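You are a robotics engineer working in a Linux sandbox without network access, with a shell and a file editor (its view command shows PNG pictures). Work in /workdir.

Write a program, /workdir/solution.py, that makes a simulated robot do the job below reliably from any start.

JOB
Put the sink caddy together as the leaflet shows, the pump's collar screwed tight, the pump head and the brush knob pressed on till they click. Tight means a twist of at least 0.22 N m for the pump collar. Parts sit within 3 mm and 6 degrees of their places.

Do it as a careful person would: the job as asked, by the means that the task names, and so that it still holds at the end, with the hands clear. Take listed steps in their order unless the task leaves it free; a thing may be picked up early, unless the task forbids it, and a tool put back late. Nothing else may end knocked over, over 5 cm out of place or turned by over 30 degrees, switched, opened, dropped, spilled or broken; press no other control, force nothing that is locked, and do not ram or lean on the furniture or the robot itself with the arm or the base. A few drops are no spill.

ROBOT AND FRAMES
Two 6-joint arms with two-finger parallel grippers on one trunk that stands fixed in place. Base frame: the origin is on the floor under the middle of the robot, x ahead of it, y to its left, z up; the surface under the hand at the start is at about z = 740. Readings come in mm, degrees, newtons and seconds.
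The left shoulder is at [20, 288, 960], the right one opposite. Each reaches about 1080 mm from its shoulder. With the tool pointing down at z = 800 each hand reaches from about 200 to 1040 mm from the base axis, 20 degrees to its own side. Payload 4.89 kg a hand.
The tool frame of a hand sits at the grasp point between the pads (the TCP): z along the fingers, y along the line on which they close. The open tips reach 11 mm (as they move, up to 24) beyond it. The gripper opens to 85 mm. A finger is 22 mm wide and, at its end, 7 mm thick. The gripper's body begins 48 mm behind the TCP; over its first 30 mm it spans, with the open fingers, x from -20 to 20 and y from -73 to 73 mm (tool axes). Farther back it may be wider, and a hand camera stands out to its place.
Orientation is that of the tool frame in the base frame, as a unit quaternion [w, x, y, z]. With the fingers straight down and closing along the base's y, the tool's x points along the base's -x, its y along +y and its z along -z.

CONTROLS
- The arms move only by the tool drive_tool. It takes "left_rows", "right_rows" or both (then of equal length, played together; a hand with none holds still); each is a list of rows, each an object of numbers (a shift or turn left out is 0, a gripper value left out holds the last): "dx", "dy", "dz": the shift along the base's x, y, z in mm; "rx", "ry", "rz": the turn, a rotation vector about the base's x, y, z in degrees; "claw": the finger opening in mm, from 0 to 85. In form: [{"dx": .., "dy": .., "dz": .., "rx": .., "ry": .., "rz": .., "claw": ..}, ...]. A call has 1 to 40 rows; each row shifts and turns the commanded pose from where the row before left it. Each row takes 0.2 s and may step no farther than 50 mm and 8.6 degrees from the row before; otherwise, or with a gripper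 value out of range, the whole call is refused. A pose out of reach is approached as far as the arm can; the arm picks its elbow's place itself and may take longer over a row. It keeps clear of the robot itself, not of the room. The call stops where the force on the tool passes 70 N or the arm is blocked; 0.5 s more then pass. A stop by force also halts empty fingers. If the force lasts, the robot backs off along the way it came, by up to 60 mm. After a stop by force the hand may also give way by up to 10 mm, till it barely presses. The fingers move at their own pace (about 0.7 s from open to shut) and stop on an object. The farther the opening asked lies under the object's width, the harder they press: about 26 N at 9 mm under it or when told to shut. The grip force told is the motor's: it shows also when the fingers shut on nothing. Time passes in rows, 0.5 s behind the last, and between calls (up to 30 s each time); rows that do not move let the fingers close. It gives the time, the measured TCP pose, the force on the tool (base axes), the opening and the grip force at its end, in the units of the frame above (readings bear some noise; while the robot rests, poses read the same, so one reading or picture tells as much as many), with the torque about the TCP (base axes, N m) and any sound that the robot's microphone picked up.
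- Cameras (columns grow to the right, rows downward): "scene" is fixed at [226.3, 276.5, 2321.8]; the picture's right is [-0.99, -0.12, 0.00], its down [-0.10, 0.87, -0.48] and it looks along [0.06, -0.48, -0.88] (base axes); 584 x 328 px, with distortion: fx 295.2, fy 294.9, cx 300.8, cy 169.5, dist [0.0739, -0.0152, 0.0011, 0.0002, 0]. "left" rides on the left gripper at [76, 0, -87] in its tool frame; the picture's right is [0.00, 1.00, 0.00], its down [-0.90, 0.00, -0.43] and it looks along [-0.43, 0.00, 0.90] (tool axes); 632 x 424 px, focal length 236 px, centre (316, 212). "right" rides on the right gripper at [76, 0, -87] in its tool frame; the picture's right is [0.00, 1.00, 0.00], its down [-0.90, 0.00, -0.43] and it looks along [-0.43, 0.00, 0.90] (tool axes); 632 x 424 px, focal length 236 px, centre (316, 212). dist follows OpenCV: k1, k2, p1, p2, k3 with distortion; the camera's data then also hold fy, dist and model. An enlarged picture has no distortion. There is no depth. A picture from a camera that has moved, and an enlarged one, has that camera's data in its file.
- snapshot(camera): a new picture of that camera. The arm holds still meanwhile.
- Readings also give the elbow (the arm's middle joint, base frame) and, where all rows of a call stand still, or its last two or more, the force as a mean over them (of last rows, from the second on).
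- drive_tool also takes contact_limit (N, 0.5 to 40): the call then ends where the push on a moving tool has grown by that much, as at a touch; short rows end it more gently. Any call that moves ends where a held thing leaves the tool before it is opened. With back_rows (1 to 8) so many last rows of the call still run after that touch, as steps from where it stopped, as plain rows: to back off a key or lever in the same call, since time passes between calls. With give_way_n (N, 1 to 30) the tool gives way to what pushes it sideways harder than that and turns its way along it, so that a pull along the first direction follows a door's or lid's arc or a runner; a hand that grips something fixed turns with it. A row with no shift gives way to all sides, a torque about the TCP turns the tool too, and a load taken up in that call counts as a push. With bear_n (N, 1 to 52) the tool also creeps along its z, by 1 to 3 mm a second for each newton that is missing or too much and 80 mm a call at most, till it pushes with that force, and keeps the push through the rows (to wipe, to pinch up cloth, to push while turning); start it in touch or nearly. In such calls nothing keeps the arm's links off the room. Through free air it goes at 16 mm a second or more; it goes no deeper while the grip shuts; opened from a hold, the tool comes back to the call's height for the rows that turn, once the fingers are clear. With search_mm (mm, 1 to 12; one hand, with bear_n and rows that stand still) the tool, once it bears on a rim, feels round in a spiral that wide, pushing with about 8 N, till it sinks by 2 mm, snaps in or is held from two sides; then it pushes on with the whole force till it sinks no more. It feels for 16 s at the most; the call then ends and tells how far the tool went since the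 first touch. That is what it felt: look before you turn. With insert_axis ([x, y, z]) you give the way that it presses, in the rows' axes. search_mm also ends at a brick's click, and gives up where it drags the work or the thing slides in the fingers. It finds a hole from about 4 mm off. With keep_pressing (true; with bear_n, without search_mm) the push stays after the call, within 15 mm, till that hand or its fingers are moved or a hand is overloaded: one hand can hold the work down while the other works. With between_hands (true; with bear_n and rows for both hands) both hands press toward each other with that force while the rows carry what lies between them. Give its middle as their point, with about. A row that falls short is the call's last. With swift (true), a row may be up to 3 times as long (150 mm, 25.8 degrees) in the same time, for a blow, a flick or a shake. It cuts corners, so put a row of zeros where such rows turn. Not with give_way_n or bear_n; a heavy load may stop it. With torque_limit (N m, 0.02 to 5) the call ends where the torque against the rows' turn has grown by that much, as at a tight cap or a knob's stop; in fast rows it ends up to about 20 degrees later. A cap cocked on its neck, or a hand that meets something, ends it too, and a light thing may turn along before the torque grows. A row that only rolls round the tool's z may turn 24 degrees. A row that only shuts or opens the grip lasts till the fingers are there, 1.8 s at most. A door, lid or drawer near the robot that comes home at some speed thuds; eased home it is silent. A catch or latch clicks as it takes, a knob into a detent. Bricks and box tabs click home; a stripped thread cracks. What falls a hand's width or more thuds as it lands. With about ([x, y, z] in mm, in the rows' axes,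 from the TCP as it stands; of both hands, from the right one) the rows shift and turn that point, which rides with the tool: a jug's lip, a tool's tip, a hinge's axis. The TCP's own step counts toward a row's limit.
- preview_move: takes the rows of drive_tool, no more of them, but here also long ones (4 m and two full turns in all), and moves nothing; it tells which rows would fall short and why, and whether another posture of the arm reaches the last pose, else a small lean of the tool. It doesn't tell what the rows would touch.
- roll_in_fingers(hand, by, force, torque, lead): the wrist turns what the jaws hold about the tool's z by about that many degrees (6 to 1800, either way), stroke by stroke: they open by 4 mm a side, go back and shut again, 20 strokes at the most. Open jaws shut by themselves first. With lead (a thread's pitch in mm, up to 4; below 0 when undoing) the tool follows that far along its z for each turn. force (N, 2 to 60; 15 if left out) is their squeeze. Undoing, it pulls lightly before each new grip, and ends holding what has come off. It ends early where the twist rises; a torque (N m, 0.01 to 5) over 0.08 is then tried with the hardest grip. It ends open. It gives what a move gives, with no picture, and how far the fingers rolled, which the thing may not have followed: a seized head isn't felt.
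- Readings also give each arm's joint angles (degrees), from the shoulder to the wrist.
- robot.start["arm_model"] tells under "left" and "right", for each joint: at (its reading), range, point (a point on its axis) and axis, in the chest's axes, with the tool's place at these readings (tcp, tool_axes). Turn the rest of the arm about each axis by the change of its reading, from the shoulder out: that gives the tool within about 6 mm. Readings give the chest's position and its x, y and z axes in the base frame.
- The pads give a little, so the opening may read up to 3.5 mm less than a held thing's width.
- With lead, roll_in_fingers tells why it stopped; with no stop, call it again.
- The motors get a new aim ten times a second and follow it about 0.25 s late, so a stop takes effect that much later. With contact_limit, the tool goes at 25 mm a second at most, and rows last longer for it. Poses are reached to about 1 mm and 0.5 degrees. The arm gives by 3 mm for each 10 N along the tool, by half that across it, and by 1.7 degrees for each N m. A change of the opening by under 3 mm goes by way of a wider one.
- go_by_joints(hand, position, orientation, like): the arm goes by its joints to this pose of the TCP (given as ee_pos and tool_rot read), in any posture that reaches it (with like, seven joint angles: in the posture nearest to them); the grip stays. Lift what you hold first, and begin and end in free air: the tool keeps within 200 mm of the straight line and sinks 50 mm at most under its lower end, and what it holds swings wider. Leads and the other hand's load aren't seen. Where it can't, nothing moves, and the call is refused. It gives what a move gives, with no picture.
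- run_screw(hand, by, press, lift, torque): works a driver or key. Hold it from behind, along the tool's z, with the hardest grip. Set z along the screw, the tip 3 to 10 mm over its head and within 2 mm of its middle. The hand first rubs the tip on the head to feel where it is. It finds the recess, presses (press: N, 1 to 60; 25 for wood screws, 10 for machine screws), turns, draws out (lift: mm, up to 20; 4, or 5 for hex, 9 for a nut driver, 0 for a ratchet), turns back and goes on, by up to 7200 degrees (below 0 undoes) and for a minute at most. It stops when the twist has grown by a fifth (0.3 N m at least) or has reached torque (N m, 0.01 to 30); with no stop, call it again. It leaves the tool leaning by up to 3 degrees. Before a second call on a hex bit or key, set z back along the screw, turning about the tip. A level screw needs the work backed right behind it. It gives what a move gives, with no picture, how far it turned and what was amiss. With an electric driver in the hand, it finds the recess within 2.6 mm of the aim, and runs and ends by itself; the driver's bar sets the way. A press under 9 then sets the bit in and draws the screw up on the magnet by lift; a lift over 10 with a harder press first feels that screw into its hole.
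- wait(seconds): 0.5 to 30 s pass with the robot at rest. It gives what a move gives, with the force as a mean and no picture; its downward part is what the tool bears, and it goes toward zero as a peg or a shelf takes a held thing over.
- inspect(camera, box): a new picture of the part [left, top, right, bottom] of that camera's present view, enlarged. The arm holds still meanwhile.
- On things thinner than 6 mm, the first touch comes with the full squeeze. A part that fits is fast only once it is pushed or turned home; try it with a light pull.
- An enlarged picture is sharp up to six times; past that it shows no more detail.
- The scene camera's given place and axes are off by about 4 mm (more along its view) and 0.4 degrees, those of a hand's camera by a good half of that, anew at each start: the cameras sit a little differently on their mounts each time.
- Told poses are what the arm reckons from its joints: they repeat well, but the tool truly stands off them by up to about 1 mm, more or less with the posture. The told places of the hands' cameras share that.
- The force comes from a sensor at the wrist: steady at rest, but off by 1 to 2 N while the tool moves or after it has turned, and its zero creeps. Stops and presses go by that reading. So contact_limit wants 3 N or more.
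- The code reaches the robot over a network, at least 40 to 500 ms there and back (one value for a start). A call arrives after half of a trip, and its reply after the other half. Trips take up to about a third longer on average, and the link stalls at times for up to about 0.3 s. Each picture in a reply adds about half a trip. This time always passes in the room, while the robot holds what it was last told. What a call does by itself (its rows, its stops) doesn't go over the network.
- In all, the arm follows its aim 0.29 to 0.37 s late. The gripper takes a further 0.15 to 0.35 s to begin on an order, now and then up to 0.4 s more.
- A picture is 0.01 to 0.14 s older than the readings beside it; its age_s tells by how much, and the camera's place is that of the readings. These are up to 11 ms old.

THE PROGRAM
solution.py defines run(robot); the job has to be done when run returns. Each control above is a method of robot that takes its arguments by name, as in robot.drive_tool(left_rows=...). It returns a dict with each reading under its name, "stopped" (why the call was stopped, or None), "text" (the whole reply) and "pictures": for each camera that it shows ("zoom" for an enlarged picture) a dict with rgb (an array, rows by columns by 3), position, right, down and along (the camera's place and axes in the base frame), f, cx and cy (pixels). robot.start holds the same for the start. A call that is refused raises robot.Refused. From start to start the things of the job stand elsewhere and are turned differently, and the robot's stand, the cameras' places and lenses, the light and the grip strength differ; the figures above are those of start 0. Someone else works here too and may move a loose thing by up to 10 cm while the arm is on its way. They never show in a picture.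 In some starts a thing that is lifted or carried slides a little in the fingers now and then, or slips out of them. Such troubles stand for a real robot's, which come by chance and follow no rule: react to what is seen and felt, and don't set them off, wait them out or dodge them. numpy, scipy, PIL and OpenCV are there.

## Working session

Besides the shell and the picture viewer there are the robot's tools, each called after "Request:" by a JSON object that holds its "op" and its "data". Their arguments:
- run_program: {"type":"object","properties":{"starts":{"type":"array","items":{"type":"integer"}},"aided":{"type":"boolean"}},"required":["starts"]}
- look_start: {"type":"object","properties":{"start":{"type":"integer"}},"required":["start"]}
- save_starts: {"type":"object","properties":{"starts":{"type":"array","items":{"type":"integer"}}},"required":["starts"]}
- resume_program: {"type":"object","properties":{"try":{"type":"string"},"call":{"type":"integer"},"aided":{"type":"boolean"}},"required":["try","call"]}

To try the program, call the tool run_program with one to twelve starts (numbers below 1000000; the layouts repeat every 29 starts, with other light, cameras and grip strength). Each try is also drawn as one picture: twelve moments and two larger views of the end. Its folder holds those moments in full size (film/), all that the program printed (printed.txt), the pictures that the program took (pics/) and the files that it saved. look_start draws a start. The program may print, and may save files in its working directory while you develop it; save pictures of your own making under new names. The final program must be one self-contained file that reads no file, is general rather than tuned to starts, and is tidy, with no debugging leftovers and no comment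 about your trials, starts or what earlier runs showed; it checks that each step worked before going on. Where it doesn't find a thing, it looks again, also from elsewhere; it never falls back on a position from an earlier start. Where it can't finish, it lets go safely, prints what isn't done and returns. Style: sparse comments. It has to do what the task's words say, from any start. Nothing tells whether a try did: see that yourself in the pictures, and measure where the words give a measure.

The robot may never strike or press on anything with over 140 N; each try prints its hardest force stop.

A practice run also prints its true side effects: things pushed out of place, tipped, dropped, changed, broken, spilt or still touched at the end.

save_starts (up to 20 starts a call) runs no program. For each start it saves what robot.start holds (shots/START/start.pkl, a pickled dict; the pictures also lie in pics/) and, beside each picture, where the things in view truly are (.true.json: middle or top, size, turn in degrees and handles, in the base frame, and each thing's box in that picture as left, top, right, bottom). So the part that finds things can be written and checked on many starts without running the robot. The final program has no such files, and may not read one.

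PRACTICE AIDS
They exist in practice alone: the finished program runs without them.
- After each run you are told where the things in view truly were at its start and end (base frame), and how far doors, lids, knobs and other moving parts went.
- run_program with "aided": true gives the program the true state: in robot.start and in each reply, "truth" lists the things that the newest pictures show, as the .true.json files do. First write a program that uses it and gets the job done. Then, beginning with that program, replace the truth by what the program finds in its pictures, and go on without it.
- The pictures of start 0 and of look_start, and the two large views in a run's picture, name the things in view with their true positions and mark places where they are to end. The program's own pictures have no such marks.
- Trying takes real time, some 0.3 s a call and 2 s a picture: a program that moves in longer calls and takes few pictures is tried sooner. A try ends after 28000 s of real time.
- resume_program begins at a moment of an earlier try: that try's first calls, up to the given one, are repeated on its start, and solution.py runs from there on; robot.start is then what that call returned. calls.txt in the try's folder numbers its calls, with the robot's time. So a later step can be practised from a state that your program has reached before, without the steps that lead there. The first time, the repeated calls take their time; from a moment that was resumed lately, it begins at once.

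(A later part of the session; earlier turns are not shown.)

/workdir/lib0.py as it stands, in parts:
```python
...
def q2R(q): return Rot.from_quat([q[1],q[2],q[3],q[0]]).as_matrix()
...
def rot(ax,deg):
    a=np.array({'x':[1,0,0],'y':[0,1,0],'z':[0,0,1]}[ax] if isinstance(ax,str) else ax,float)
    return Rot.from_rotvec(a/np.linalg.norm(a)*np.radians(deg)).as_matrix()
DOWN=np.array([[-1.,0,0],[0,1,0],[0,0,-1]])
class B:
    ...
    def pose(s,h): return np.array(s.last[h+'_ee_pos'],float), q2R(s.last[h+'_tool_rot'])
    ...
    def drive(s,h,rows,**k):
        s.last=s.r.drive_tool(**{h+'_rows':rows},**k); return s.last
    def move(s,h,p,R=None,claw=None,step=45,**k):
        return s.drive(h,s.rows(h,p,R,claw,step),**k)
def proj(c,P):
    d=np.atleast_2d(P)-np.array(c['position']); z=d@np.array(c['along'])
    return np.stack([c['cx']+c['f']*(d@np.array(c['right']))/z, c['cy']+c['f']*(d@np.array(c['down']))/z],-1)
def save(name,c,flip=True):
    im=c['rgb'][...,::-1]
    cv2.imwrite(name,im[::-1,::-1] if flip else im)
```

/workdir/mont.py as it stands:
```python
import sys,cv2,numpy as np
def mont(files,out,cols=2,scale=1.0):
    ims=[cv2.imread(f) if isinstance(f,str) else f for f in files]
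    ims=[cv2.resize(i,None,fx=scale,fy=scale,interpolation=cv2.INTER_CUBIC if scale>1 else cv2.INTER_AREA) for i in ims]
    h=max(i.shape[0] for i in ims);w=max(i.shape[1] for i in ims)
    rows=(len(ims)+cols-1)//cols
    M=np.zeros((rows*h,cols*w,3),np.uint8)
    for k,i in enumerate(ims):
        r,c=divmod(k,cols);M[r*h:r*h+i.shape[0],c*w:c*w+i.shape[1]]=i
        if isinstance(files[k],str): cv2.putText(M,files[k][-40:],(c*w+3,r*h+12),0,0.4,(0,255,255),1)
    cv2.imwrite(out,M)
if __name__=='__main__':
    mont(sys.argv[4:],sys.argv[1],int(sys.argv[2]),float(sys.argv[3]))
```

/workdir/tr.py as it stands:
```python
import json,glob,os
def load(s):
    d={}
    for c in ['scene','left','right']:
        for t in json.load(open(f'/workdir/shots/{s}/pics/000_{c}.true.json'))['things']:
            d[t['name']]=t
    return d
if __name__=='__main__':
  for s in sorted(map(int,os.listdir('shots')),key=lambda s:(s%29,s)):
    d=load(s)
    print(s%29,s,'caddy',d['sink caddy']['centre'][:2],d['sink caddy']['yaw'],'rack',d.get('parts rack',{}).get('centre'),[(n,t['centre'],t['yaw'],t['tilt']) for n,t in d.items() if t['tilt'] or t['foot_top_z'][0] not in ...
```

```bash
cd /workdir; python3 -c "
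import pickle,numpy as np
from tr import load
from lib0 import *
np.set_printoptions(precision=2,suppress=True,linewidth=200)
for s in range(29):
    d=pickle.load(open(f'shots/{s}/start.pkl','rb'))
    o=[]
    for h in ['left','right']:
        c=d['pictures'][h];R=q2R(d[h+'_tool_rot']);p=np.array(d[h+'_ee_pos'])
        o+=[R.T@(c['position']-p),c['f'],c['cx'],c['cy'],c.get('dist')]
    print(s,d['chest position'],d['chest axes'][0],d['arm_model']['left']['point'][0],*o)
print()
for s in range(29):
    t=load(s)
    def rr(p): return [int(np.hypot(p[0]-60,p[1]-y)) for y in (420,-420)]
    c=t['sink caddy'];a=np.radians(c['yaw']);u=np.array([np.cos(a),np.sin(a)])
    print(s,'pockets',[rr(c['centre'][:2]+k*u) for k in (-82,-12,70)],' '.join(n.split()[0][0]+n.split()[1][:4]+str(rr(v['centre'])).replace(' ','') for n,v in t.items() if n not in('leaflet','sink caddy','parts rack','cracked seal','new seal','scrap tray') and min(rr(v['centre']))>900))
"
```

```text
0 [-0.1, 0.2, 960.1] [1.0, -0.0004, 0.0] [60.0, 420.0, 0.0] [ 75.73   0.13 -86.15] 235.6 316.0 212.0 None [ 76.83   1.15 -87.35] 235.6 316.0 212.0 None
1 [0.0, -0.1, 960.2] [1.0, -0.0004, 0.0] [60.0, 420.0, 0.0] [ 75.9   -0.15 -86.4 ] 235.6 316.0 212.0 None [ 76.22  -0.85 -87.15] 235.6 316.0 212.0 None
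2 [-0.0, -0.2, 960.0] [1.0, -0.0004, 0.0] [60.0, 420.0, 0.0] [ 75.7  -0.1 -86.6] 235.6 316.0 212.0 None [ 76.2   -0.55 -87.3 ] 235.6 316.0 212.0 None
3 [0.0, 0.0, 959.9] [1.0, -0.0004, 0.0] [60.0, 420.0, 0.0] [ 75.9  -0.2 -86.4] 235.6 316.0 212.0 None [ 76.4   -0.35 -87.3 ] 235.6 316.0 212.0 None
4 [-0.1, 0.1, 960.1] [1.0, -0.0004, 0.0] [60.0, 420.0, 0.0] [ 75.8  -0.1 -86.1] 235.6 316.0 212.0 None [ 76.4   -0.58 -87.4 ] 235.6 316.0 212.0 None
5 [-0.2, -0.1, 960.1] [1.0, -0.0004, 0.0] [60.0, 420.0, 0.0] [ 75.6   -0.05 -86.1 ] 235.6 316.0 212.0 None [ 75.3   -1.55 -87.5 ] 235.6 316.0 212.0 None
6 [0.0, -0.1, 960.0] [1.0, 0.0, 0.0] [60.0, 420.0, 0.0] [ 75.7  -0.5 -85.9] 235.6 316.0 212.0 None [ 76.63  -0.79 -87.65] 235.6 316.0 212.0 None
7 [-0.3, 0.1, 960.0] [1.0, -0.0004, 0.0] [60.0, 420.0, 0.0] [ 75.53  -0.37 -86.25] 235.6 316.0 212.0 None [ 75.98  -1.3  -87.45] 235.6 316.0 212.0 None
8 [-0.0, -0.1, 959.9] [1.0, -0.0004, 0.0] [60.0, 420.0, 0.0] [ 75.6   0.2 -86.4] 235.6 316.0 212.0 None [ 75.2    0.65 -87.5 ] 235.6 316.0 212.0 None
9 [-0.1, 0.0, 959.9] [1.0, 0.0, 0.0] [60.0, 420.0, 0.0] [ 76.1   0.2 -86.6] 235.6 316.0 212.0 None [ 75.7    1.15 -87.2 ] 235.6 316.0 212.0 None
10 [0.0, 0.0, 960.1] [1.0, -0.0004, 0.0] [60.0, 420.0, 0.0] [ 75.5    0.05 -86.4 ] 235.6 316.0 212.0 None [ 75.8   -0.85 -87.2 ] 235.6 316.0 212.0 None
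11 [0.0, 0.1, 960.2] [1.0, -0.0004, 0.0] [60.0, 420.0, 0.0] [ 75.5   -0.22 -86.4 ] 235.6 316.0 212.0 None [ 76.2  -0.9 -87.5] 235.6 316.0 212.0 None
12 [0.1, -0.0, 960.3] [1.0, 0.0, 0.0] [60.0, 420.0, 0.0] [ 75.57  -0.32 -86.15] 235.6 316.0 212.0 None [ 76.8    0.13 -87.7 ] 235.6 316.0 212.0 None
13 [-0.0, 0.1, 960.0] [1.0, -0.0004, 0.0] [60.0, 420.0, 0.0] [ 75.9  -0.3 -86.3] 235.6 316.0 212.0 None [ 76.92   0.5  -87.85] 235.6 316.0 212.0 None
14 [0.1, 0.1, 960.1] [1.0, -0.0004, 0.0] [60.0, 420.0, 0.0] [ 75.6    0.05 -86.8 ] 235.6 316.0 212.0 None [ 76.2    0.33 -87.4 ] 235.6 316.0 212.0 None
15 [0.0, 0.0, 959.9] [1.0, -0.0004, 0.0] [60.0, 420.0, 0.0] [ 75.8   0.2 -86. ] 235.6 316.0 212.0 None [ 74.4   -0.15 -87.2 ] 235.6 316.0 212.0 None
16 [-0.1, -0.0, 959.9] [1.0, 0.0, 0.0] [60.0, 420.0, 0.0] [ 75.23  -0.05 -86.35] 235.6 316.0 212.0 None [ 74.8  -0.6 -87.5] 235.6 316.0 212.0 None
17 [-0.0, -0.0, 960.0] [1.0, -0.0004, 0.0] [60.0, 420.0, 0.0] [ 75.9  -0.3 -86.1] 235.6 316.0 212.0 None [ 76.8   -0.53 -87.4 ] 235.6 316.0 212.0 None
18 [-0.0, 0.1, 960.0] [1.0, -0.0004, 0.0] [60.0, 420.0, 0.0] [ 75.57   0.15 -86.25] 235.6 316.0 212.0 None [ 75.7    0.85 -87.5 ] 235.6 316.0 212.0 None
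19 [0.1, 0.0, 960.0] [1.0, -0.0004, 0.0] [60.0, 420.0, 0.0] [ 75.6   -0.25 -86.1 ] 235.6 316.0 212.0 None [ 76.08  -1.2  -87.45] 235.6 316.0 212.0 None
20 [0.1, 0.1, 960.0] [1.0, -0.0004, 0.0] [60.0, 420.0, 0.0] [ 75.7   0.  -86.4] 235.6 316.0 212.0 None [ 76.2   0.5 -87.4] 235.6 316.0 212.0 None
21 [0.0, -0.0, 960.1] [1.0, -0.0004, 0.0] [60.0, 420.0, 0.0] [ 75.6   -0.05 -86.2 ] 235.6 316.0 212.0 None [ 75.5  -0.9 -87.4] 235.6 316.0 212.0 None
22 [0.1, -0.1, 960.0] [1.0, 0.0, 0.0] [60.0, 420.0, 0.0] [ 75.5  -0.1 -86.2] 235.6 316.0 212.0 None [ 75.53  -1.42 -87.45] 235.6 316.0 212.0 None
23 [-0.0, -0.1, 959.9] [1.0, -0.0004, 0.0] [60.0, 420.0, 0.0] [ 75.7   0.  -86.2] 235.6 316.0 212.0 None [ 76.5    0.39 -87.8 ] 235.6 316.0 212.0 None
24 [-0.0, -0.0, 960.1] [1.0, 0.0, 0.0] [60.0, 420.0, 0.0] [ 75.8   0.1 -85.8] 235.6 316.0 212.0 None [ 77.    0.1 -87.5] 235.6 316.0 212.0 None
25 [-0.0, 0.0, 960.1] [1.0, -0.0004, 0.0] [60.0, 420.0, 0.0] [ 75.5   0.2 -86.2] 235.6 316.0 212.0 None [ 75.52   0.9  -87.45] 235.6 316.0 212.0 None
26 [0.0, -0.1, 959.9] [1.0, -0.0004, 0.0] [60.0, 420.0, 0.0] [ 75.9    0.15 -86.5 ] 235.6 316.0 212.0 None [ 75.2    0.75 -87.2 ] 235.6 316.0 212.0 None
27 [-0.1, 0.0, 960.0] [1.0, -0.0004, 0.0] [60.0, 420.0, 0.0] [ 75.9   0.1 -86.2] 235.6 316.0 212.0 None [ 76.1    0.75 -87.1 ] 235.6 316.0 212.0 None
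28 [-0.1, -0.1, 959.9] [1.0, 0.0, 0.0] [60.0, 420.0, 0.0] [ 75.8  -0.2 -86.2] 235.6 316.0 212.0 None [ 76.6  -0.7 -87.8] 235.6 316.0 212.0 None

0 pockets [[855, 692], [889, 653], [935, 613]] nseal[973,1000] pbarr[910,939]
1 pockets [[802, 839], [837, 802], [883, 764]] sbott[903,931] pbarr[947,1052] ppist[984,1008]
2 pockets [[813, 855], [848, 819], [894, 783]] sfin[901,985]
3 pockets [[825, 768], [871, 742], [929, 719]] sbott[1016,938] pbarr[943,1032]
4 pockets [[840, 859], [776, 803], [703, 741]] bhead[990,963] nseal[927,910] bknob[1004,910]
5 pockets [[860, 769], [929, 814], [1010, 872]] 
6 pockets [[889, 915], [868, 848], [850, 769]] sfin[993,1072] sbott[1021,983] pbarr[1054,1092] pspri[903,1101] ppist[986,904]
7 pockets [[749, 722], [804, 783], [872, 857]] bhead[1010,918] phead[966,941]
8 pockets [[835, 761], [899, 817], [974, 886]] ppist[916,984]
9 pockets [[864, 805], [904, 776], [956, 750]] sfin[910,949] bhead[1109,924] pbarr[947,1017]
10 pockets [[815, 814], [847, 774], [891, 733]] sbott[959,923] pcoll[968,1072]
11 pockets [[876, 877], [898, 833], [931, 787]] bhead[1085,938] sbott[1018,961] pbarr[924,1006]
12 pockets [[661, 767], [613, 801], [564, 847]] phead[1004,1108]
13 pockets [[879, 823], [918, 795], [969, 768]] bcup[1030,904] pbarr[923,1075]
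14 pockets [[811, 771], [780, 814], [751, 869]] pcoll[924,1003]
15 pockets [[1003, 932], [938, 872], [863, 804]] pbarr[909,1038]
16 pockets [[980, 814], [1040, 822], [1113, 838]] nseal[986,976] pbarr[931,902] ppist[990,902]
17 pockets [[922, 943], [860, 881], [789, 811]] bcup[1060,917] nseal[940,1046]
18 pockets [[826, 761], [779, 786], [728, 823]] 
19 pockets [[773, 868], [802, 826], [842, 781]] bcup[988,903] nseal[913,905] pbarr[905,1083] ppist[989,989]
20 pockets [[748, 746], [791, 710], [845, 675]] bhead[1226,927]
21 pockets [[823, 822], [884, 883], [957, 956]] ppist[919,1042]
22 pockets [[805, 920], [773, 850], [743, 768]] sfin[907,1048] pbarr[967,1060] pspri[912,1166] phead[963,970]
23 pockets [[959, 741], [1007, 810], [1067, 891]] pbarr[926,1023]
24 pockets [[838, 832], [880, 804], [933, 778]] nseal[978,954]
25 pockets [[813, 826], [848, 788], [893, 750]] nseal[914,954]
26 pockets [[737, 863], [771, 825], [817, 784]] bcup[1044,953] bhead[911,985] sbott[938,925]
27 pockets [[764, 797], [830, 848], [908, 912]] bcup[1146,987]
28 pockets [[758, 895], [739, 826], [726, 747]] sbott[961,1177] ppist[958,979]
```

```bash
cd /workdir; cat >> lib0.py <<'E'
CAM_P=np.array([76.,0,-87]); _s,_c=0.4314,0.9022
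CAM_R=np.array([[0,1,0],[-_c,0,-_s],[-_s,0,_c]]).T
def camof(p,R):
    A=R@CAM_R
    return dict(position=p+R@CAM_P,right=A[:,0],down=A[:,1],along=A[:,2],f=235.6,cx=316,cy=212)
def ik(h,p,R):
    m=np.diag([1,1 if h=='right' else -1,1.])
    p=m@p; z=m@R[:,2]; x=m@R[:,0]
    W=p-242*z-np.array([60,-420,960.])
    j1=np.arctan2(W[1],W[0])-np.arcsin(133.3/np.hypot(*W[:2]))
    n=np.array([-np.sin(j1),np.cos(j1),0]); e=np.cross(z,n); e/=np.linalg.norm(e)
    w=W-99.7*e-133.3*n
    return np.linalg.norm(w), np.degrees(np.arctan2(np.cross(e,-x)@z,-x@e))
LOG=[]
def shot(b,h,name,P=None,rad=0):
    p,R=b.pose(h)
    if P is None:
        r=b.r.snapshot(camera=h); c=r['pictures'][h]
    else:
        cm=camof(p,R); u=proj(cm,P)[0]; d=(P-cm['position'])@cm['along']
        k=max(rad*235.6/d*1.15,35.4)
        box=[max(0,u[0]-k*1.49),max(0,u[1]-k),min(632,u[0]+k*1.49),min(424,u[1]+k)]
        r=b.r.inspect(camera=h,box=[float(v) for v in box]); c=r['pictures']['zoom']
    LOG.append(dict(name=name,hand=h,p=p,R=R,cam=c,w=b.last[h+'_grip_width'],truth=r.get('truth'),j=b.last[h+'_joint angles']))
    save('%02d_%s.png'%(len(LOG)-1,name.replace(' ','_')),c)
    return r
def dump(): pickle.dump(LOG,open('log.pkl','wb'))
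E
cat lib0.py > solution.py; cat >> solution.py <<'E'
def run(robot):
    b=B(robot)
    T={t['name']:t for t in robot.start['truth']}
    b.move('left',[450,550,1050])
    t0=time.time()
    for n in ['brush head','drain grid','sink caddy','pump head','brush knob','brush cup','soap bottle','sponge fin','pump barrel','neck seal','parts rack','pump collar','pump spring','pump piston']:
        t=T[n];P=np.array(t['centre']); rad=np.linalg.norm(t['size'])/2.3
        for tilt,ang in((0,0),(20,60)):
            R=rot('y',-tilt)@DOWN
            zt=900 if n!='sink caddy' else 930
            cz=zt+(R@CAM_P)[2]
            cp=np.array([P[0]-(cz-P[2])*np.tan(np.radians(ang)),P[1],cz])
            p=cp-R@CAM_P
            while ik('right',p,R)[0]>805 and tilt<40:
                tilt+=5; R=rot('y',-tilt)@DOWN; p=cp-R@CAM_P
                if tilt>10: cp[0]-=20
            while ik('right',p,R)[0]>805: p=p+[-5,-5,0]
            r=b.move('right',p,R)
            print(n,p,r['right_ee_pos'],r['stopped'],r['right_joint angles'],ik('right',p,R),time.time()-t0)
            shot(b,'right',n,P,rad)
    b.move('right',[720,-100,900],DOWN)
    for w in (85,60,40,20,0):
        b.drive('right',[{'claw':w}]);print(b.last['right_grip_width'])
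        shot(b,'right','fing%d'%w)
    dump()
E
```

```text
(no output)
```

Request:
{"op": "run_program", "data": {"starts": [0], "aided": true}}

```text
start 0: the program ran to its end; ended at 81 s after 68 calls; force stops 0; side effects: none; picture: runs/008_start0/film.png
truly, at the start (base frame, mm): sink caddy middle [678.0, -229.0, 756.0], turned -104.0 degrees; drain grid middle [834.0, -409.0, 756.0], turned -70.0 degrees; sponge fin middle [817.0, 21.0, 799.0], turned -81.0 degrees; brush cup middle [875.0, -81.0, 758.0], turned -35.0 degrees; brush head middle [667.0, -421.0, 769.0], turned 61.0 degrees; soap bottle middle [655.0, -28.0, 794.0], turned 28.0 degrees; neck seal middle [953.0, 32.0, 744.0], turned -110.0 degrees; pump barrel middle [884.0, 32.0, 814.0], turned -81.0 degrees; pump spring middle [640.0, 125.0, 757.0], turned -82.0 degrees; pump piston middle [877.0, 175.0, 765.0], turned -44.0 degrees; brush knob middle [923.0, -238.0, 763.0], turned 117.0 degrees; pump collar middle [693.0, 105.0, 754.0], turned -39.0 degrees; pump head middle [784.0, -232.0, 751.0], turned 176.0 degrees; cracked seal middle [700.0, 370.0, 745.0], turned -90.0 degrees; parts rack middle [850.0, 52.0, 770.0], turned -81.0 degrees
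truly, at the end (base frame, mm): sink caddy middle [678.0, -229.0, 756.0], turned -104.0 degrees; drain grid middle [834.0, -409.0, 756.0], turned -70.0 degrees; sponge fin middle [817.0, 21.0, 799.0], turned -81.0 degrees; brush cup middle [875.0, -81.0, 758.0], turned -35.0 degrees; brush head middle [667.0, -421.0, 769.0], turned 61.0 degrees; soap bottle middle [655.0, -28.0, 794.0], turned 28.0 degrees; neck seal middle [953.0, 32.0, 744.0], turned -110.0 degrees; pump barrel middle [884.0, 32.0, 814.0], turned -81.0 degrees; pump spring middle [640.0, 125.0, 757.0], turned -82.0 degrees; pump piston middle [877.0, 175.0, 765.0], turned -44.0 degrees; pump collar middle [693.0, 105.0, 754.0], turned -39.0 degrees; pump head middle [784.0, -232.0, 751.0], turned 176.0 degrees; parts rack middle [850.0, 52.0, 770.0], turned -81.0 degrees; leaflet middle [1095.0, -215.0, 873.0], turned -92.0 degrees; new seal middle [700.0, 460.0, 745.0], turned -90.0 degrees; cracked seal middle [700.0, 370.0, 745.0], turned -90.0 degrees
4(577.7152201137628), np.float64(28.200290954697703)) 40.174386978149414
pump barrel [933.31793069  32.         949.65578987] [932.8, 33.1, 948.9] None [22.2, 66.1, 0.0, 26.8, 120.7, 100.7, 19.9] (np.float64(794.2713057483993), np.float64(19.519942694501783)) 41.94942283630371
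pump barrel [739.63734182  32.         900.        ] [739.5, 31.2, 900.3] None [26.9, 42.9, 0.0, 73.8, 135.3, 99.2, 25.2] (np.float64(656.2904707509193), np.float64(25.46985969926629)) 44.10237264633179
neck seal [967.14189972  32.         969.20599178] [967.2, 32.4, 970.0] None [22.2, 69.3, 0.0, 22.7, 129.1, 103.8, 17.6] (np.float64(799.3129195007331), np.float64(17.425427037163555)) 46.53369188308716
neck seal [687.39378529  32.         900.        ] [687.2, 31.7, 899.7] None [28.8, 37.9, 0.0, 83.0, 139.1, 99.6, 27.2] (np.float64(615.5684935308233), np.float64(27.353984221614112)) 48.77655863761902
parts rack [915.64718059  52.         940.27021042] [915.8, 52.2, 940.8] None [23.3, 68.7, 0.0, 20.1, 111.6, 99.3, 21.5] (np.float64(803.4748740572822), np.float64(21.45614292108829)) 50.51428174972534
parts rack [629.42710628  52.         900.        ] [630.0, 51.7, 900.1] None [32.8, 34.4, 0.0, 88.8, 140.6, 101.0, 31.5] (np.float64(585.9221585290375), np.float64(31.183661882806913)) 53.121309995651245
pump collar [769. 105. 900.] [768.9, 104.6, 899.7] None [27.8, 63.8, 0.0, 26.9, 90.3, 90.1, 27.6] (np.float64(793.5407330883329), np.float64(27.828704183714194)) 54.808526277542114
pump collar [444.71429336 105.         900.        ] [445.2, 105.9, 899.9] None [47.2, 25.6, 0.0, 102.3, 142.1, 104.2, 45.2] (np.float64(514.4161855238304), np.float64(45.601213064276784)) 56.94779086112976
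pump spring [716. 125. 900.] [715.5, 125.1, 899.9] None [30.8, 56.6, 0.0, 40.9, 97.2, 90.3, 30.5] (np.float64(764.6483131941144), np.float64(30.72743464896132)) 58.935484647750854
pump spring [396.91044579 125.         900.        ] [397.3, 124.9, 900.0] None [52.1, 24.8, 0.0, 103.1, 140.8, 105.6, 50.3] (np.float64(510.3146964679964), np.float64(50.45404335281914)) 61.73883414268494
pump piston [876.14189972 160.         969.20599178] [876.1, 159.8, 969.4] None [32.5, 68.9, 0.0, 23.2, 126.9, 110.3, 26.1] (np.float64(799.3418034293487), np.float64(26.0670631452816)) 64.68447256088257
pump piston [647.76685225 175.         900.        ] [647.9, 175.0, 899.1] None [39.8, 46.8, 0.0, 66.0, 128.9, 102.8, 38.1] (np.float64(687.451408832814), np.float64(38.100448892147135)) 67.05549216270447
85.2
60.0
40.0
20.0
0.0
```

```bash
cd /workdir; d=runs/008_start0; python3 mont.py view/a.png 3 1 $d/0[0-9]_*.png $d/1[01]_*.png; python3 mont.py view/b.png 3 1 $d/1[2-9]_*.png $d/2[0-3]_*.png; python3 mont.py view/c.png 3 1 $d/2[4-9]_*.png $d/3?_*.png
```

```text
(no output)
```

View /workdir/view/a.png

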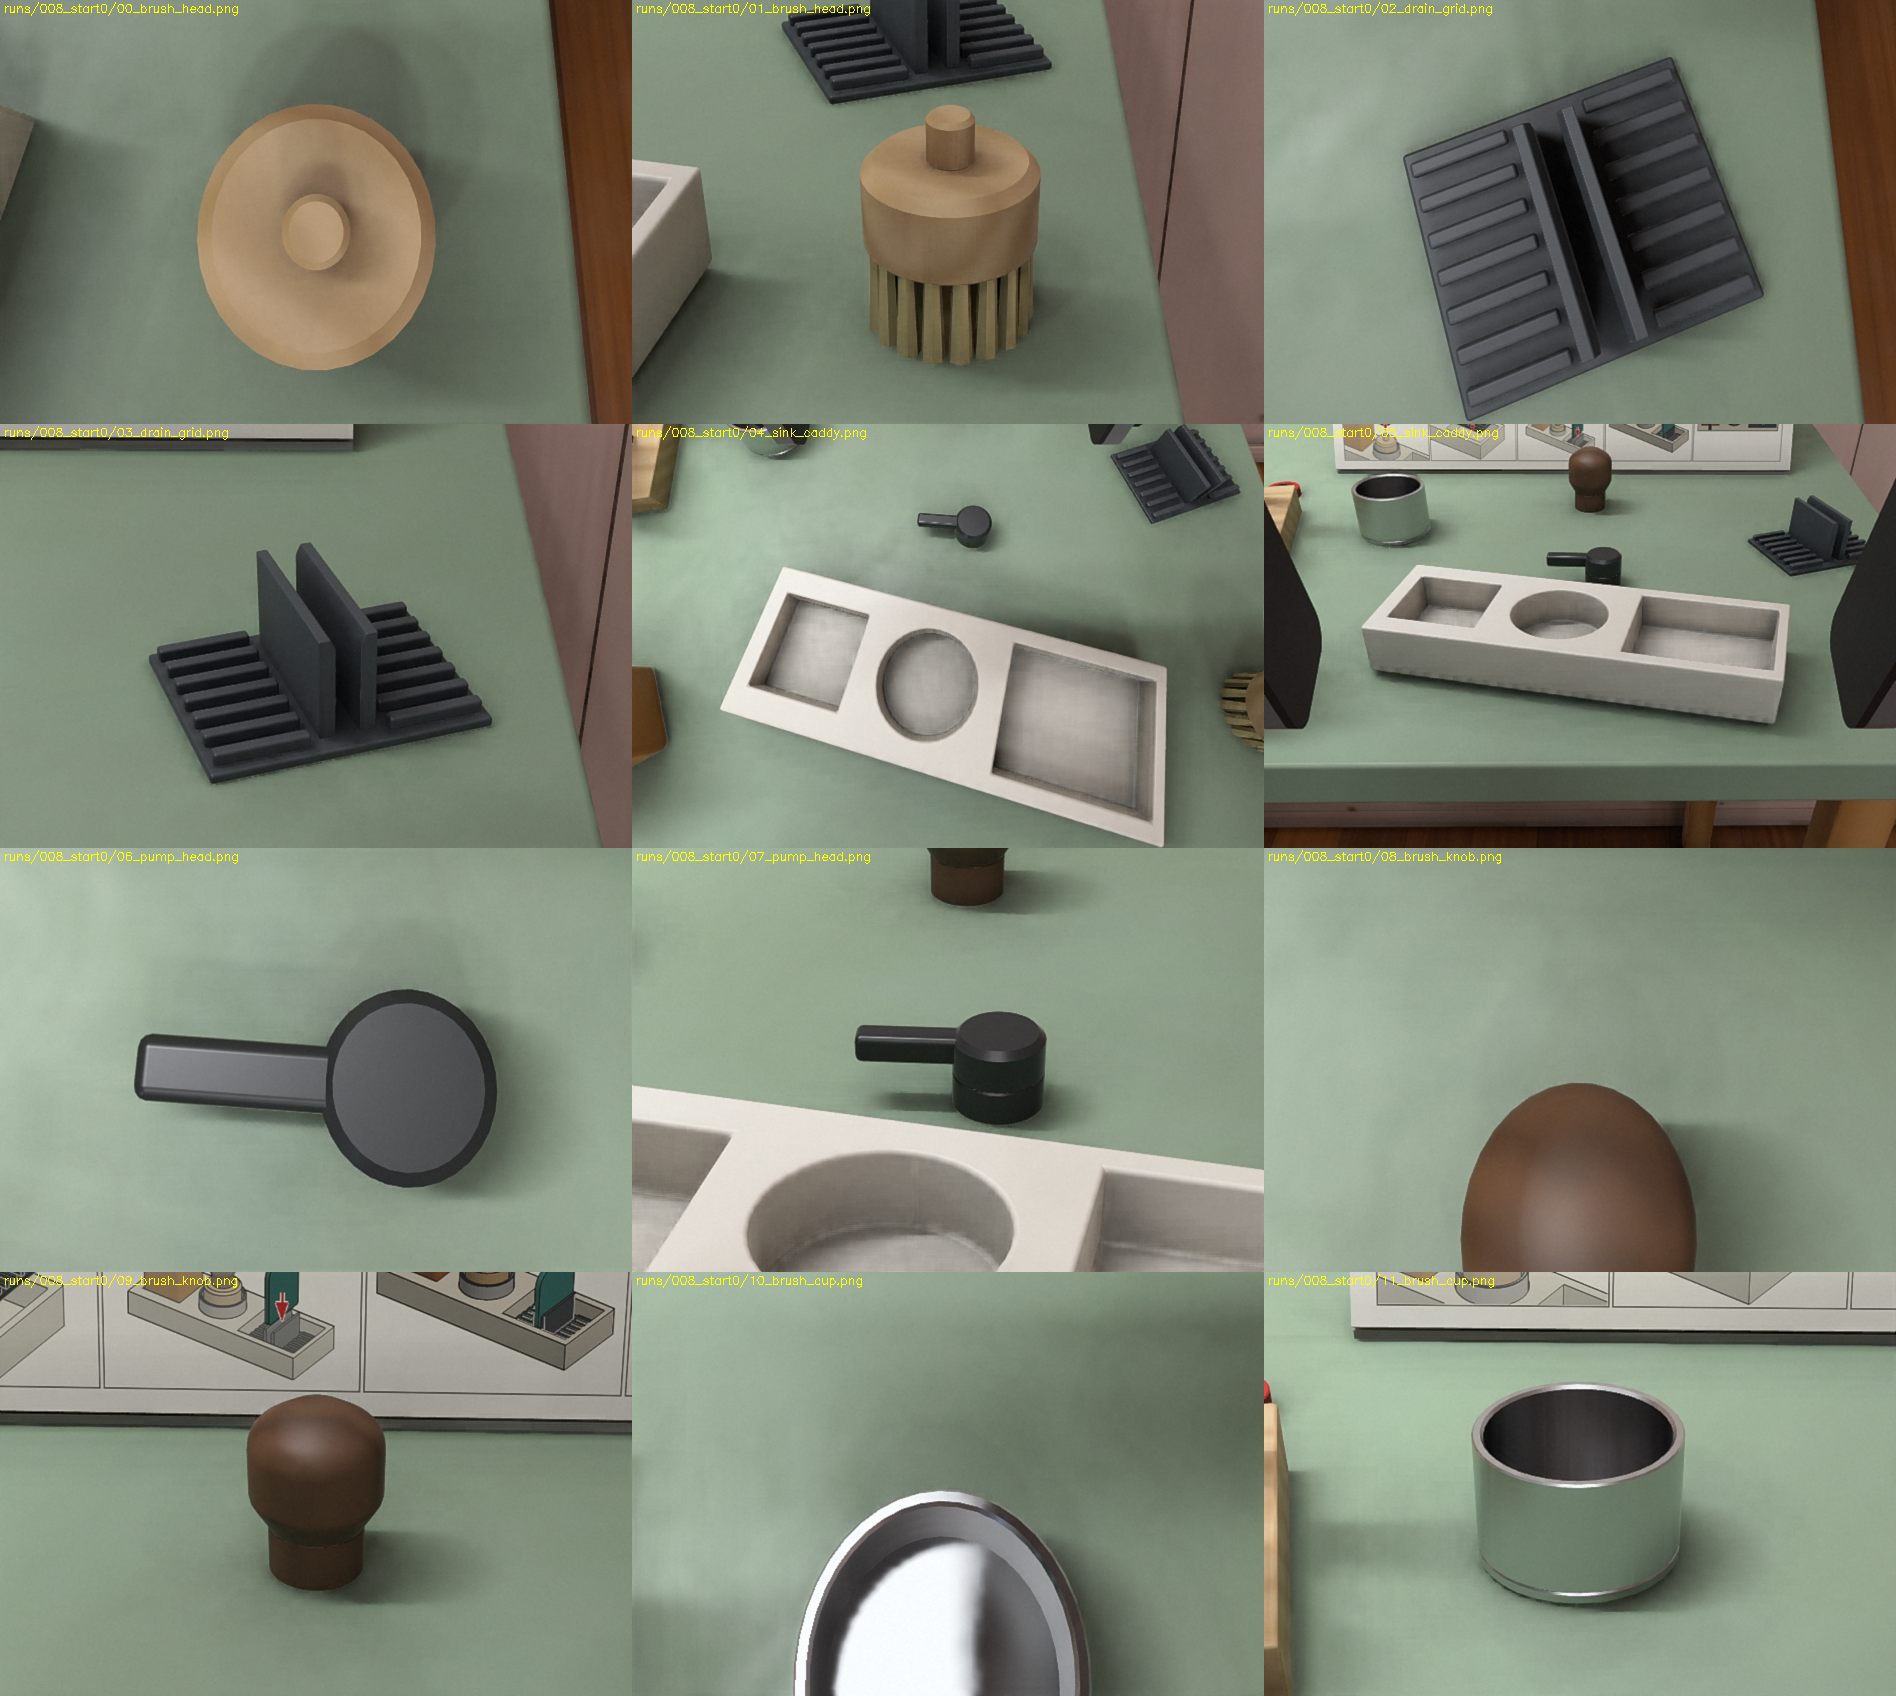

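View /workdir/view/b.png

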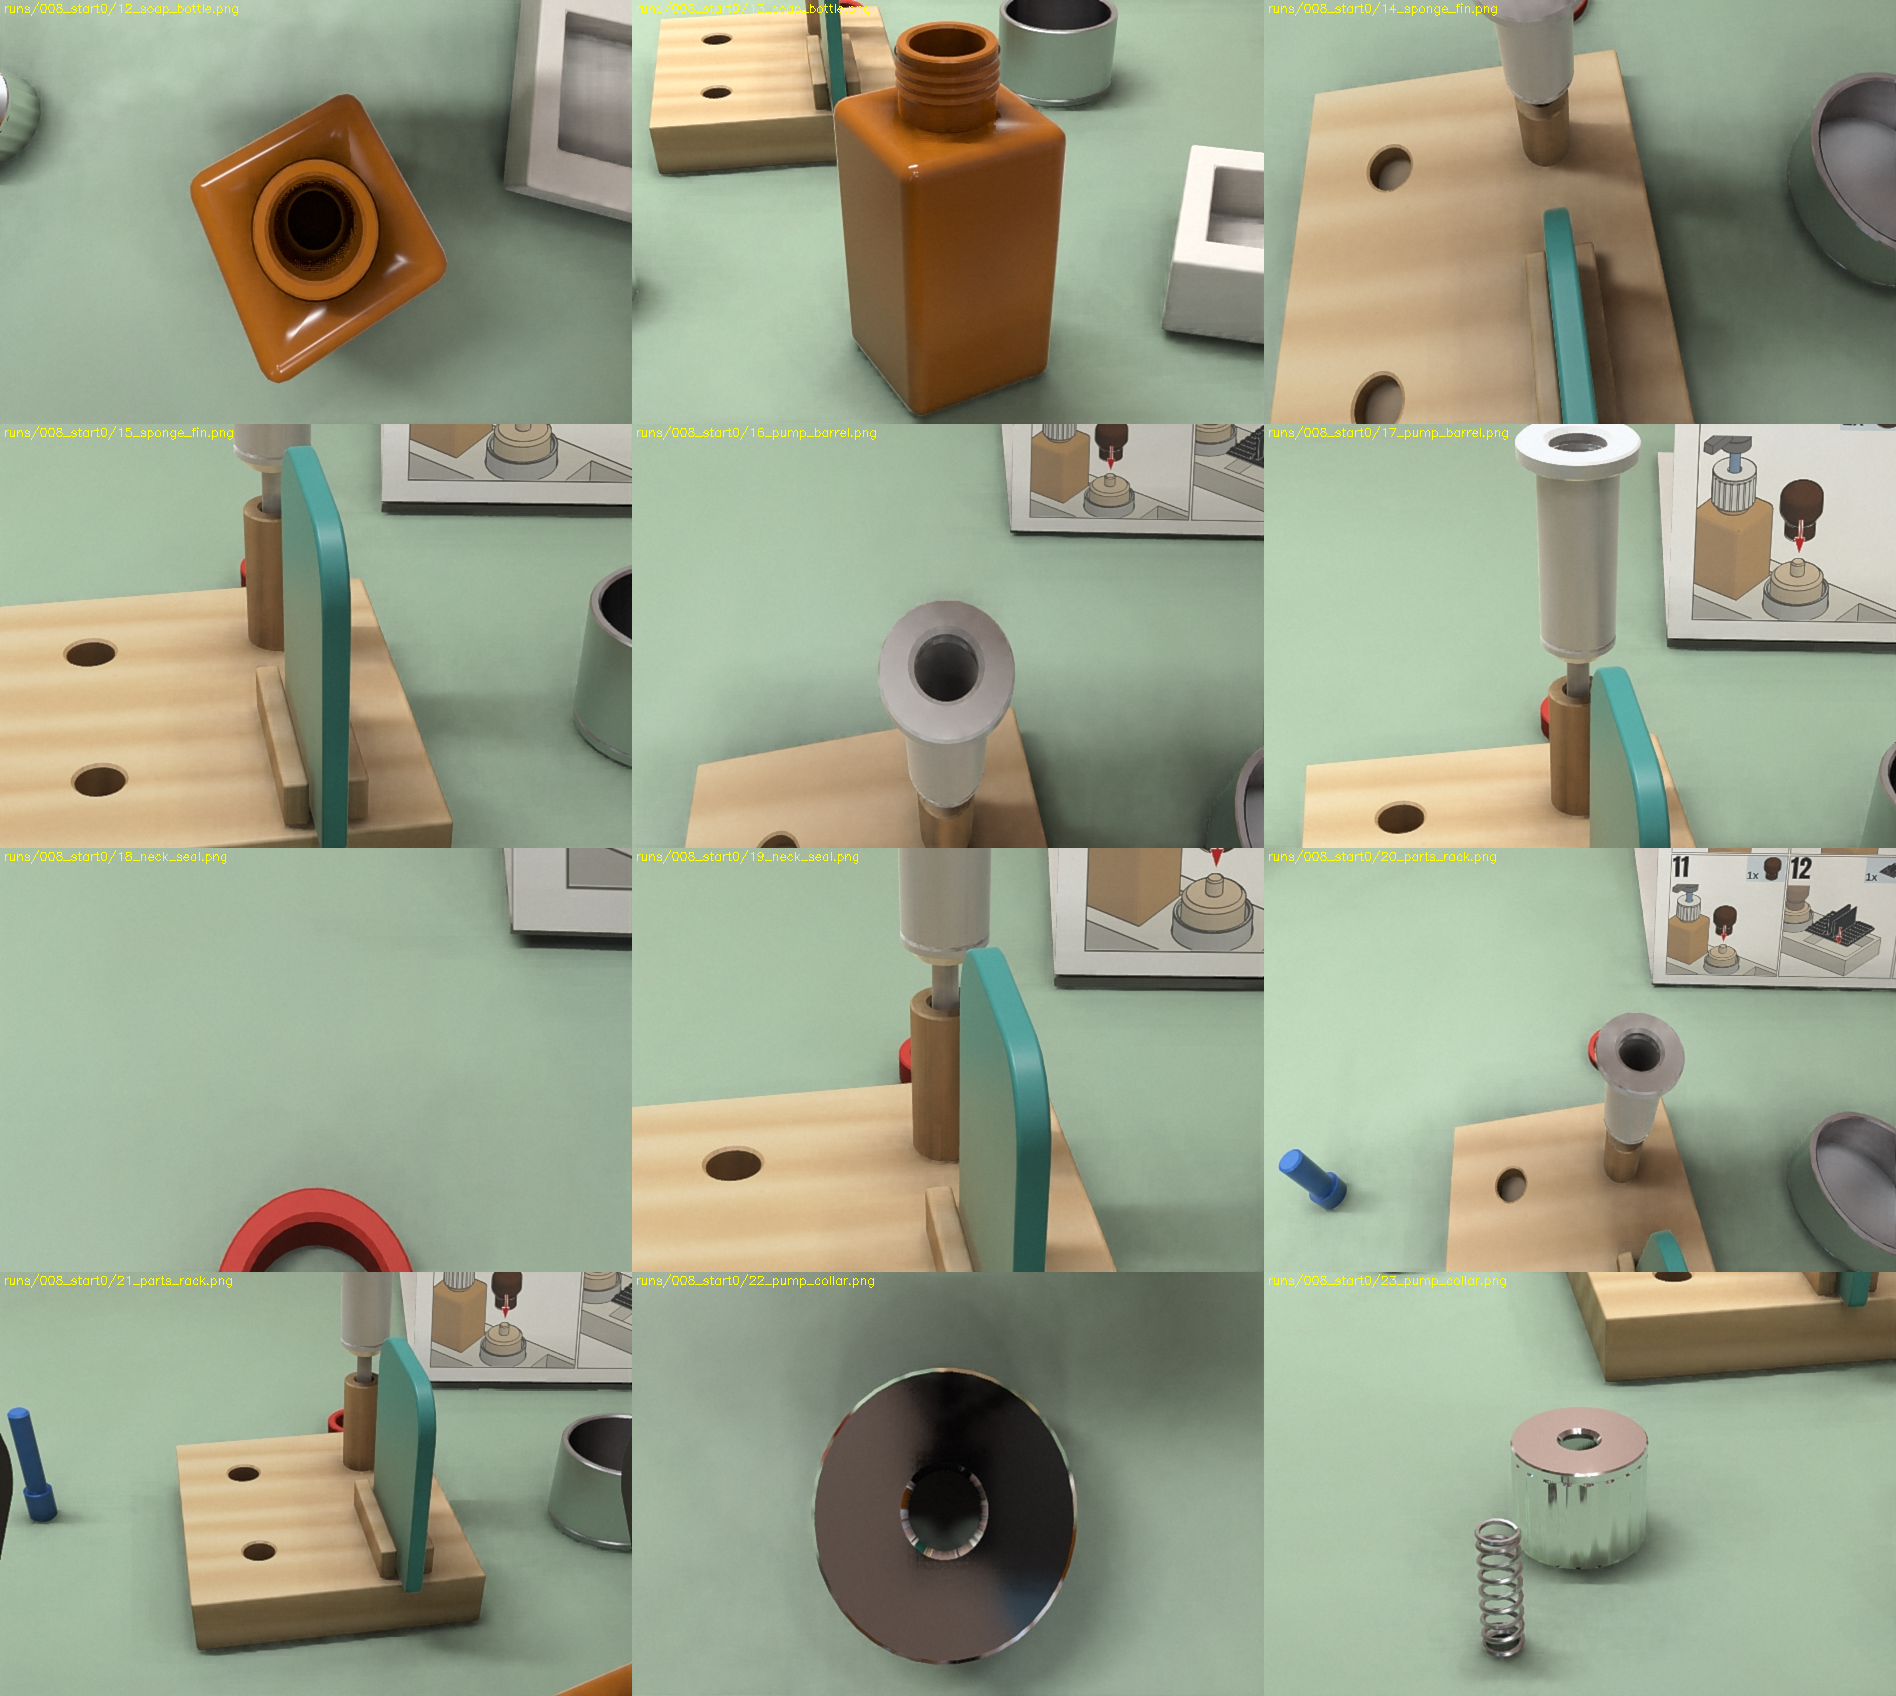

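View /workdir/view/c.png

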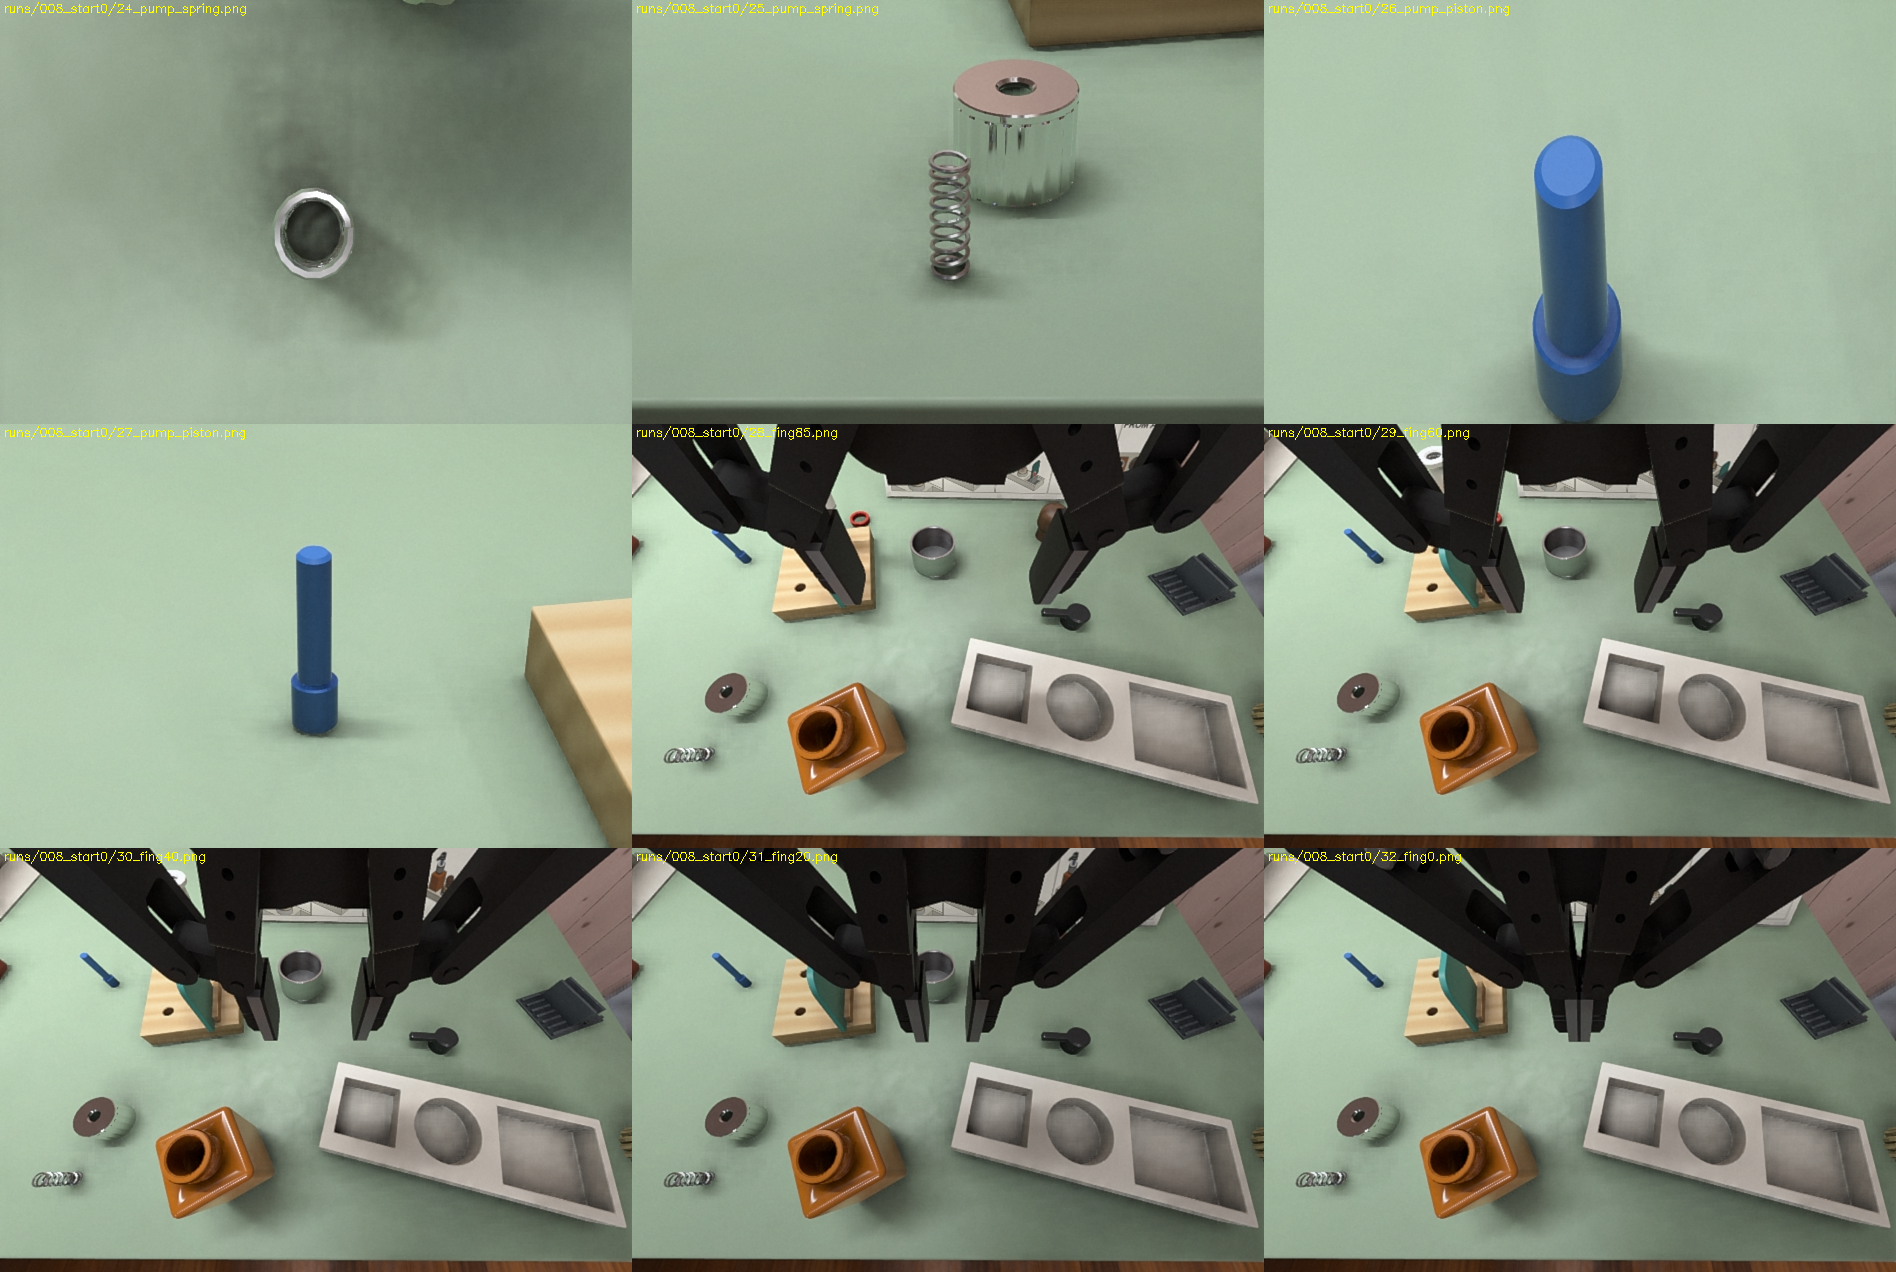

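```bash
cd /workdir; cat > ortho.py <<'E'
import pickle,numpy as np,cv2
from lib0 import *
from tr import load
from mont import mont
np.set_printoptions(precision=2,suppress=True,linewidth=200)
def ortho(c,o,u,v,W,H,s,step=5):
    a,b=np.meshgrid((np.arange(int(W*s))+.5)/s-W/2,H/2-(np.arange(int(H*s))+.5)/s)
    P=o+a[...,None]*u+b[...,None]*v
    uv=proj(c,P.reshape(-1,3)).reshape(*a.shape,2).astype(np.float32)-.5
    im=cv2.remap(c['rgb'][...,::-1].copy(),uv[...,0],uv[...,1],cv2.INTER_CUBIC)
    g=im.copy()
    for k in range(-200,201,step):
        col=(0,255,255) if k%(2*step)==0 else (255,255,255)
        x=int((k+W/2)*s);y=int((H/2-k)*s)
        cv2.line(g,(x,0),(x,9999),col);cv2.line(g,(0,y),(9999,y),col)
    im=cv2.addWeighted(im,.8,g,.2,0)
    for k in range(-200,201,2*step):
        x=int((k+W/2)*s);y=int((H/2-k)*s)
        cv2.putText(im,str(k),(x-8,10),0,.35,(0,0,255));cv2.putText(im,str(k),(0,y+4),0,.35,(0,0,255))
    return im
if __name__=='__main__':
    L=pickle.load(open('runs/008_start0/log.pkl','rb'))
    T=load(0)
    for l in L:
        c=l['cam'];A=np.stack([c['right'],c['down'],c['along']],1)
        print(l['name'],l['R'].T@(c['position']-l['p']),Rot.from_matrix(CAM_R.T@l['R'].T@A).as_rotvec(degrees=True),c['f'],c['age_s'])
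    ims=[]
    for i in (1,7,9,11,13,17,23,25,27):
        l=L[i];t=T[l['name']];o=np.array(t['centre']);H=t['size'][2]*1.25+10
        ims.append(ortho(l['cam'],o,np.array([0,-1,0]),np.array([0,0,1]),max(H,t['size'][1]+10),max(H,t['size'][1]+10),620/max(H,t['size'][1]+10)))
    mont(ims,'view/a.png',3)
E
python3 ortho.py
```

```text
brush head [ 76.88   0.82 -86.84] [-0.07 -0.08 -0.04] 969.0 0.104
brush head [ 75.91   0.96 -87.12] [ 0.05 -0.    0.04] 1411.0 0.092
drain grid [ 76.92   0.95 -86.54] [-0.02  0.    0.1 ] 827.0 0.081
drain grid [ 76.41   0.81 -87.51] [ 0.04 -0.01 -0.04] 1411.0 0.086
sink caddy [ 76.77   0.49 -86.45] [0.07 0.18 0.18] 390.5 0.084
sink caddy [ 76.74   1.14 -87.59] [-0.07 -0.06  0.09] 735.4 0.096
pump head [ 76.63   1.12 -86.74] [ 0.02 -0.   -0.04] 1411.0 0.109
pump head [ 76.28   1.07 -87.46] [ 0.07  0.01 -0.01] 1411.0 0.087
brush knob [ 76.38   1.16 -87.96] [-0.08  0.01  0.08] 1060.6 0.11
brush knob [ 76.59   1.03 -87.05] [-0.03 -0.03  0.01] 1411.0 0.082
brush cup [ 77.31   0.64 -86.95] [-0.01  0.    0.03] 852.9 0.08
brush cup [ 76.48   1.35 -87.85] [ 0.08 -0.07 -0.07] 1411.0 0.102
soap bottle [ 76.77   1.23 -87.26] [-0.02 -0.07  0.06] 566.3 0.088
soap bottle [ 76.6    1.25 -87.65] [ 0.02 -0.1  -0.01] 1019.9 0.099
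sponge fin [ 76.68   0.76 -86.93] [-0.02  0.04  0.08] 643.8 0.088
sponge fin [ 76.53   1.3  -87.77] [0.03 0.01 0.04] 1339.1 0.099
pump barrel [ 76.68   0.64 -87.04] [-0.13 -0.02  0.11] 564.7 0.087
pump barrel [ 76.47   1.22 -87.54] [ 0.07 -0.07  0.12] 1049.4 0.097
neck seal [ 76.84   0.9  -86.44] [-0.08 -0.01  0.05] 1412.8 0.095
neck seal [ 76.69   1.03 -87.51] [ 0.16 -0.03  0.08] 1411.0 0.106
parts rack [ 76.64   1.08 -86.98] [-0.05 -0.09  0.11] 417.0 0.093
parts rack [ 76.76   1.45 -87.65] [ 0.12 -0.03  0.01] 880.2 0.105
pump collar [ 76.82   0.88 -86.95] [-0.02  0.08  0.08] 1411.0 0.091
pump collar [ 76.45   0.76 -87.49] [ 0.1   0.   -0.05] 1411.0 0.08
pump spring [ 76.77   0.99 -86.85] [-0.06 -0.08 -0.04] 1411.0 0.101
pump spring [ 76.7    0.71 -87.61] [ 0.02 -0.01 -0.1 ] 1411.0 0.089
pump piston [ 76.71   0.98 -86.89] [-0.11 -0.05  0.01] 1411.5 0.079
pump piston [ 76.86   1.31 -87.99] [ 0.07 -0.06 -0.01] 1411.0 0.099
fing85 [ 77.15   1.18 -87.19] [-0.03 -0.06  0.06] 235.6 0.079
fing60 [ 77.05   1.18 -87.09] [-0.02 -0.05  0.07] 235.6 0.099
fing40 [ 77.05   1.18 -87.19] [-0.02 -0.05  0.06] 235.6 0.086
fing20 [ 77.05   1.18 -87.19] [-0.03 -0.05  0.06] 235.6 0.105
fing0 [ 77.05   1.18 -87.19] [-0.02 -0.05  0.06] 235.6 0.102
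```

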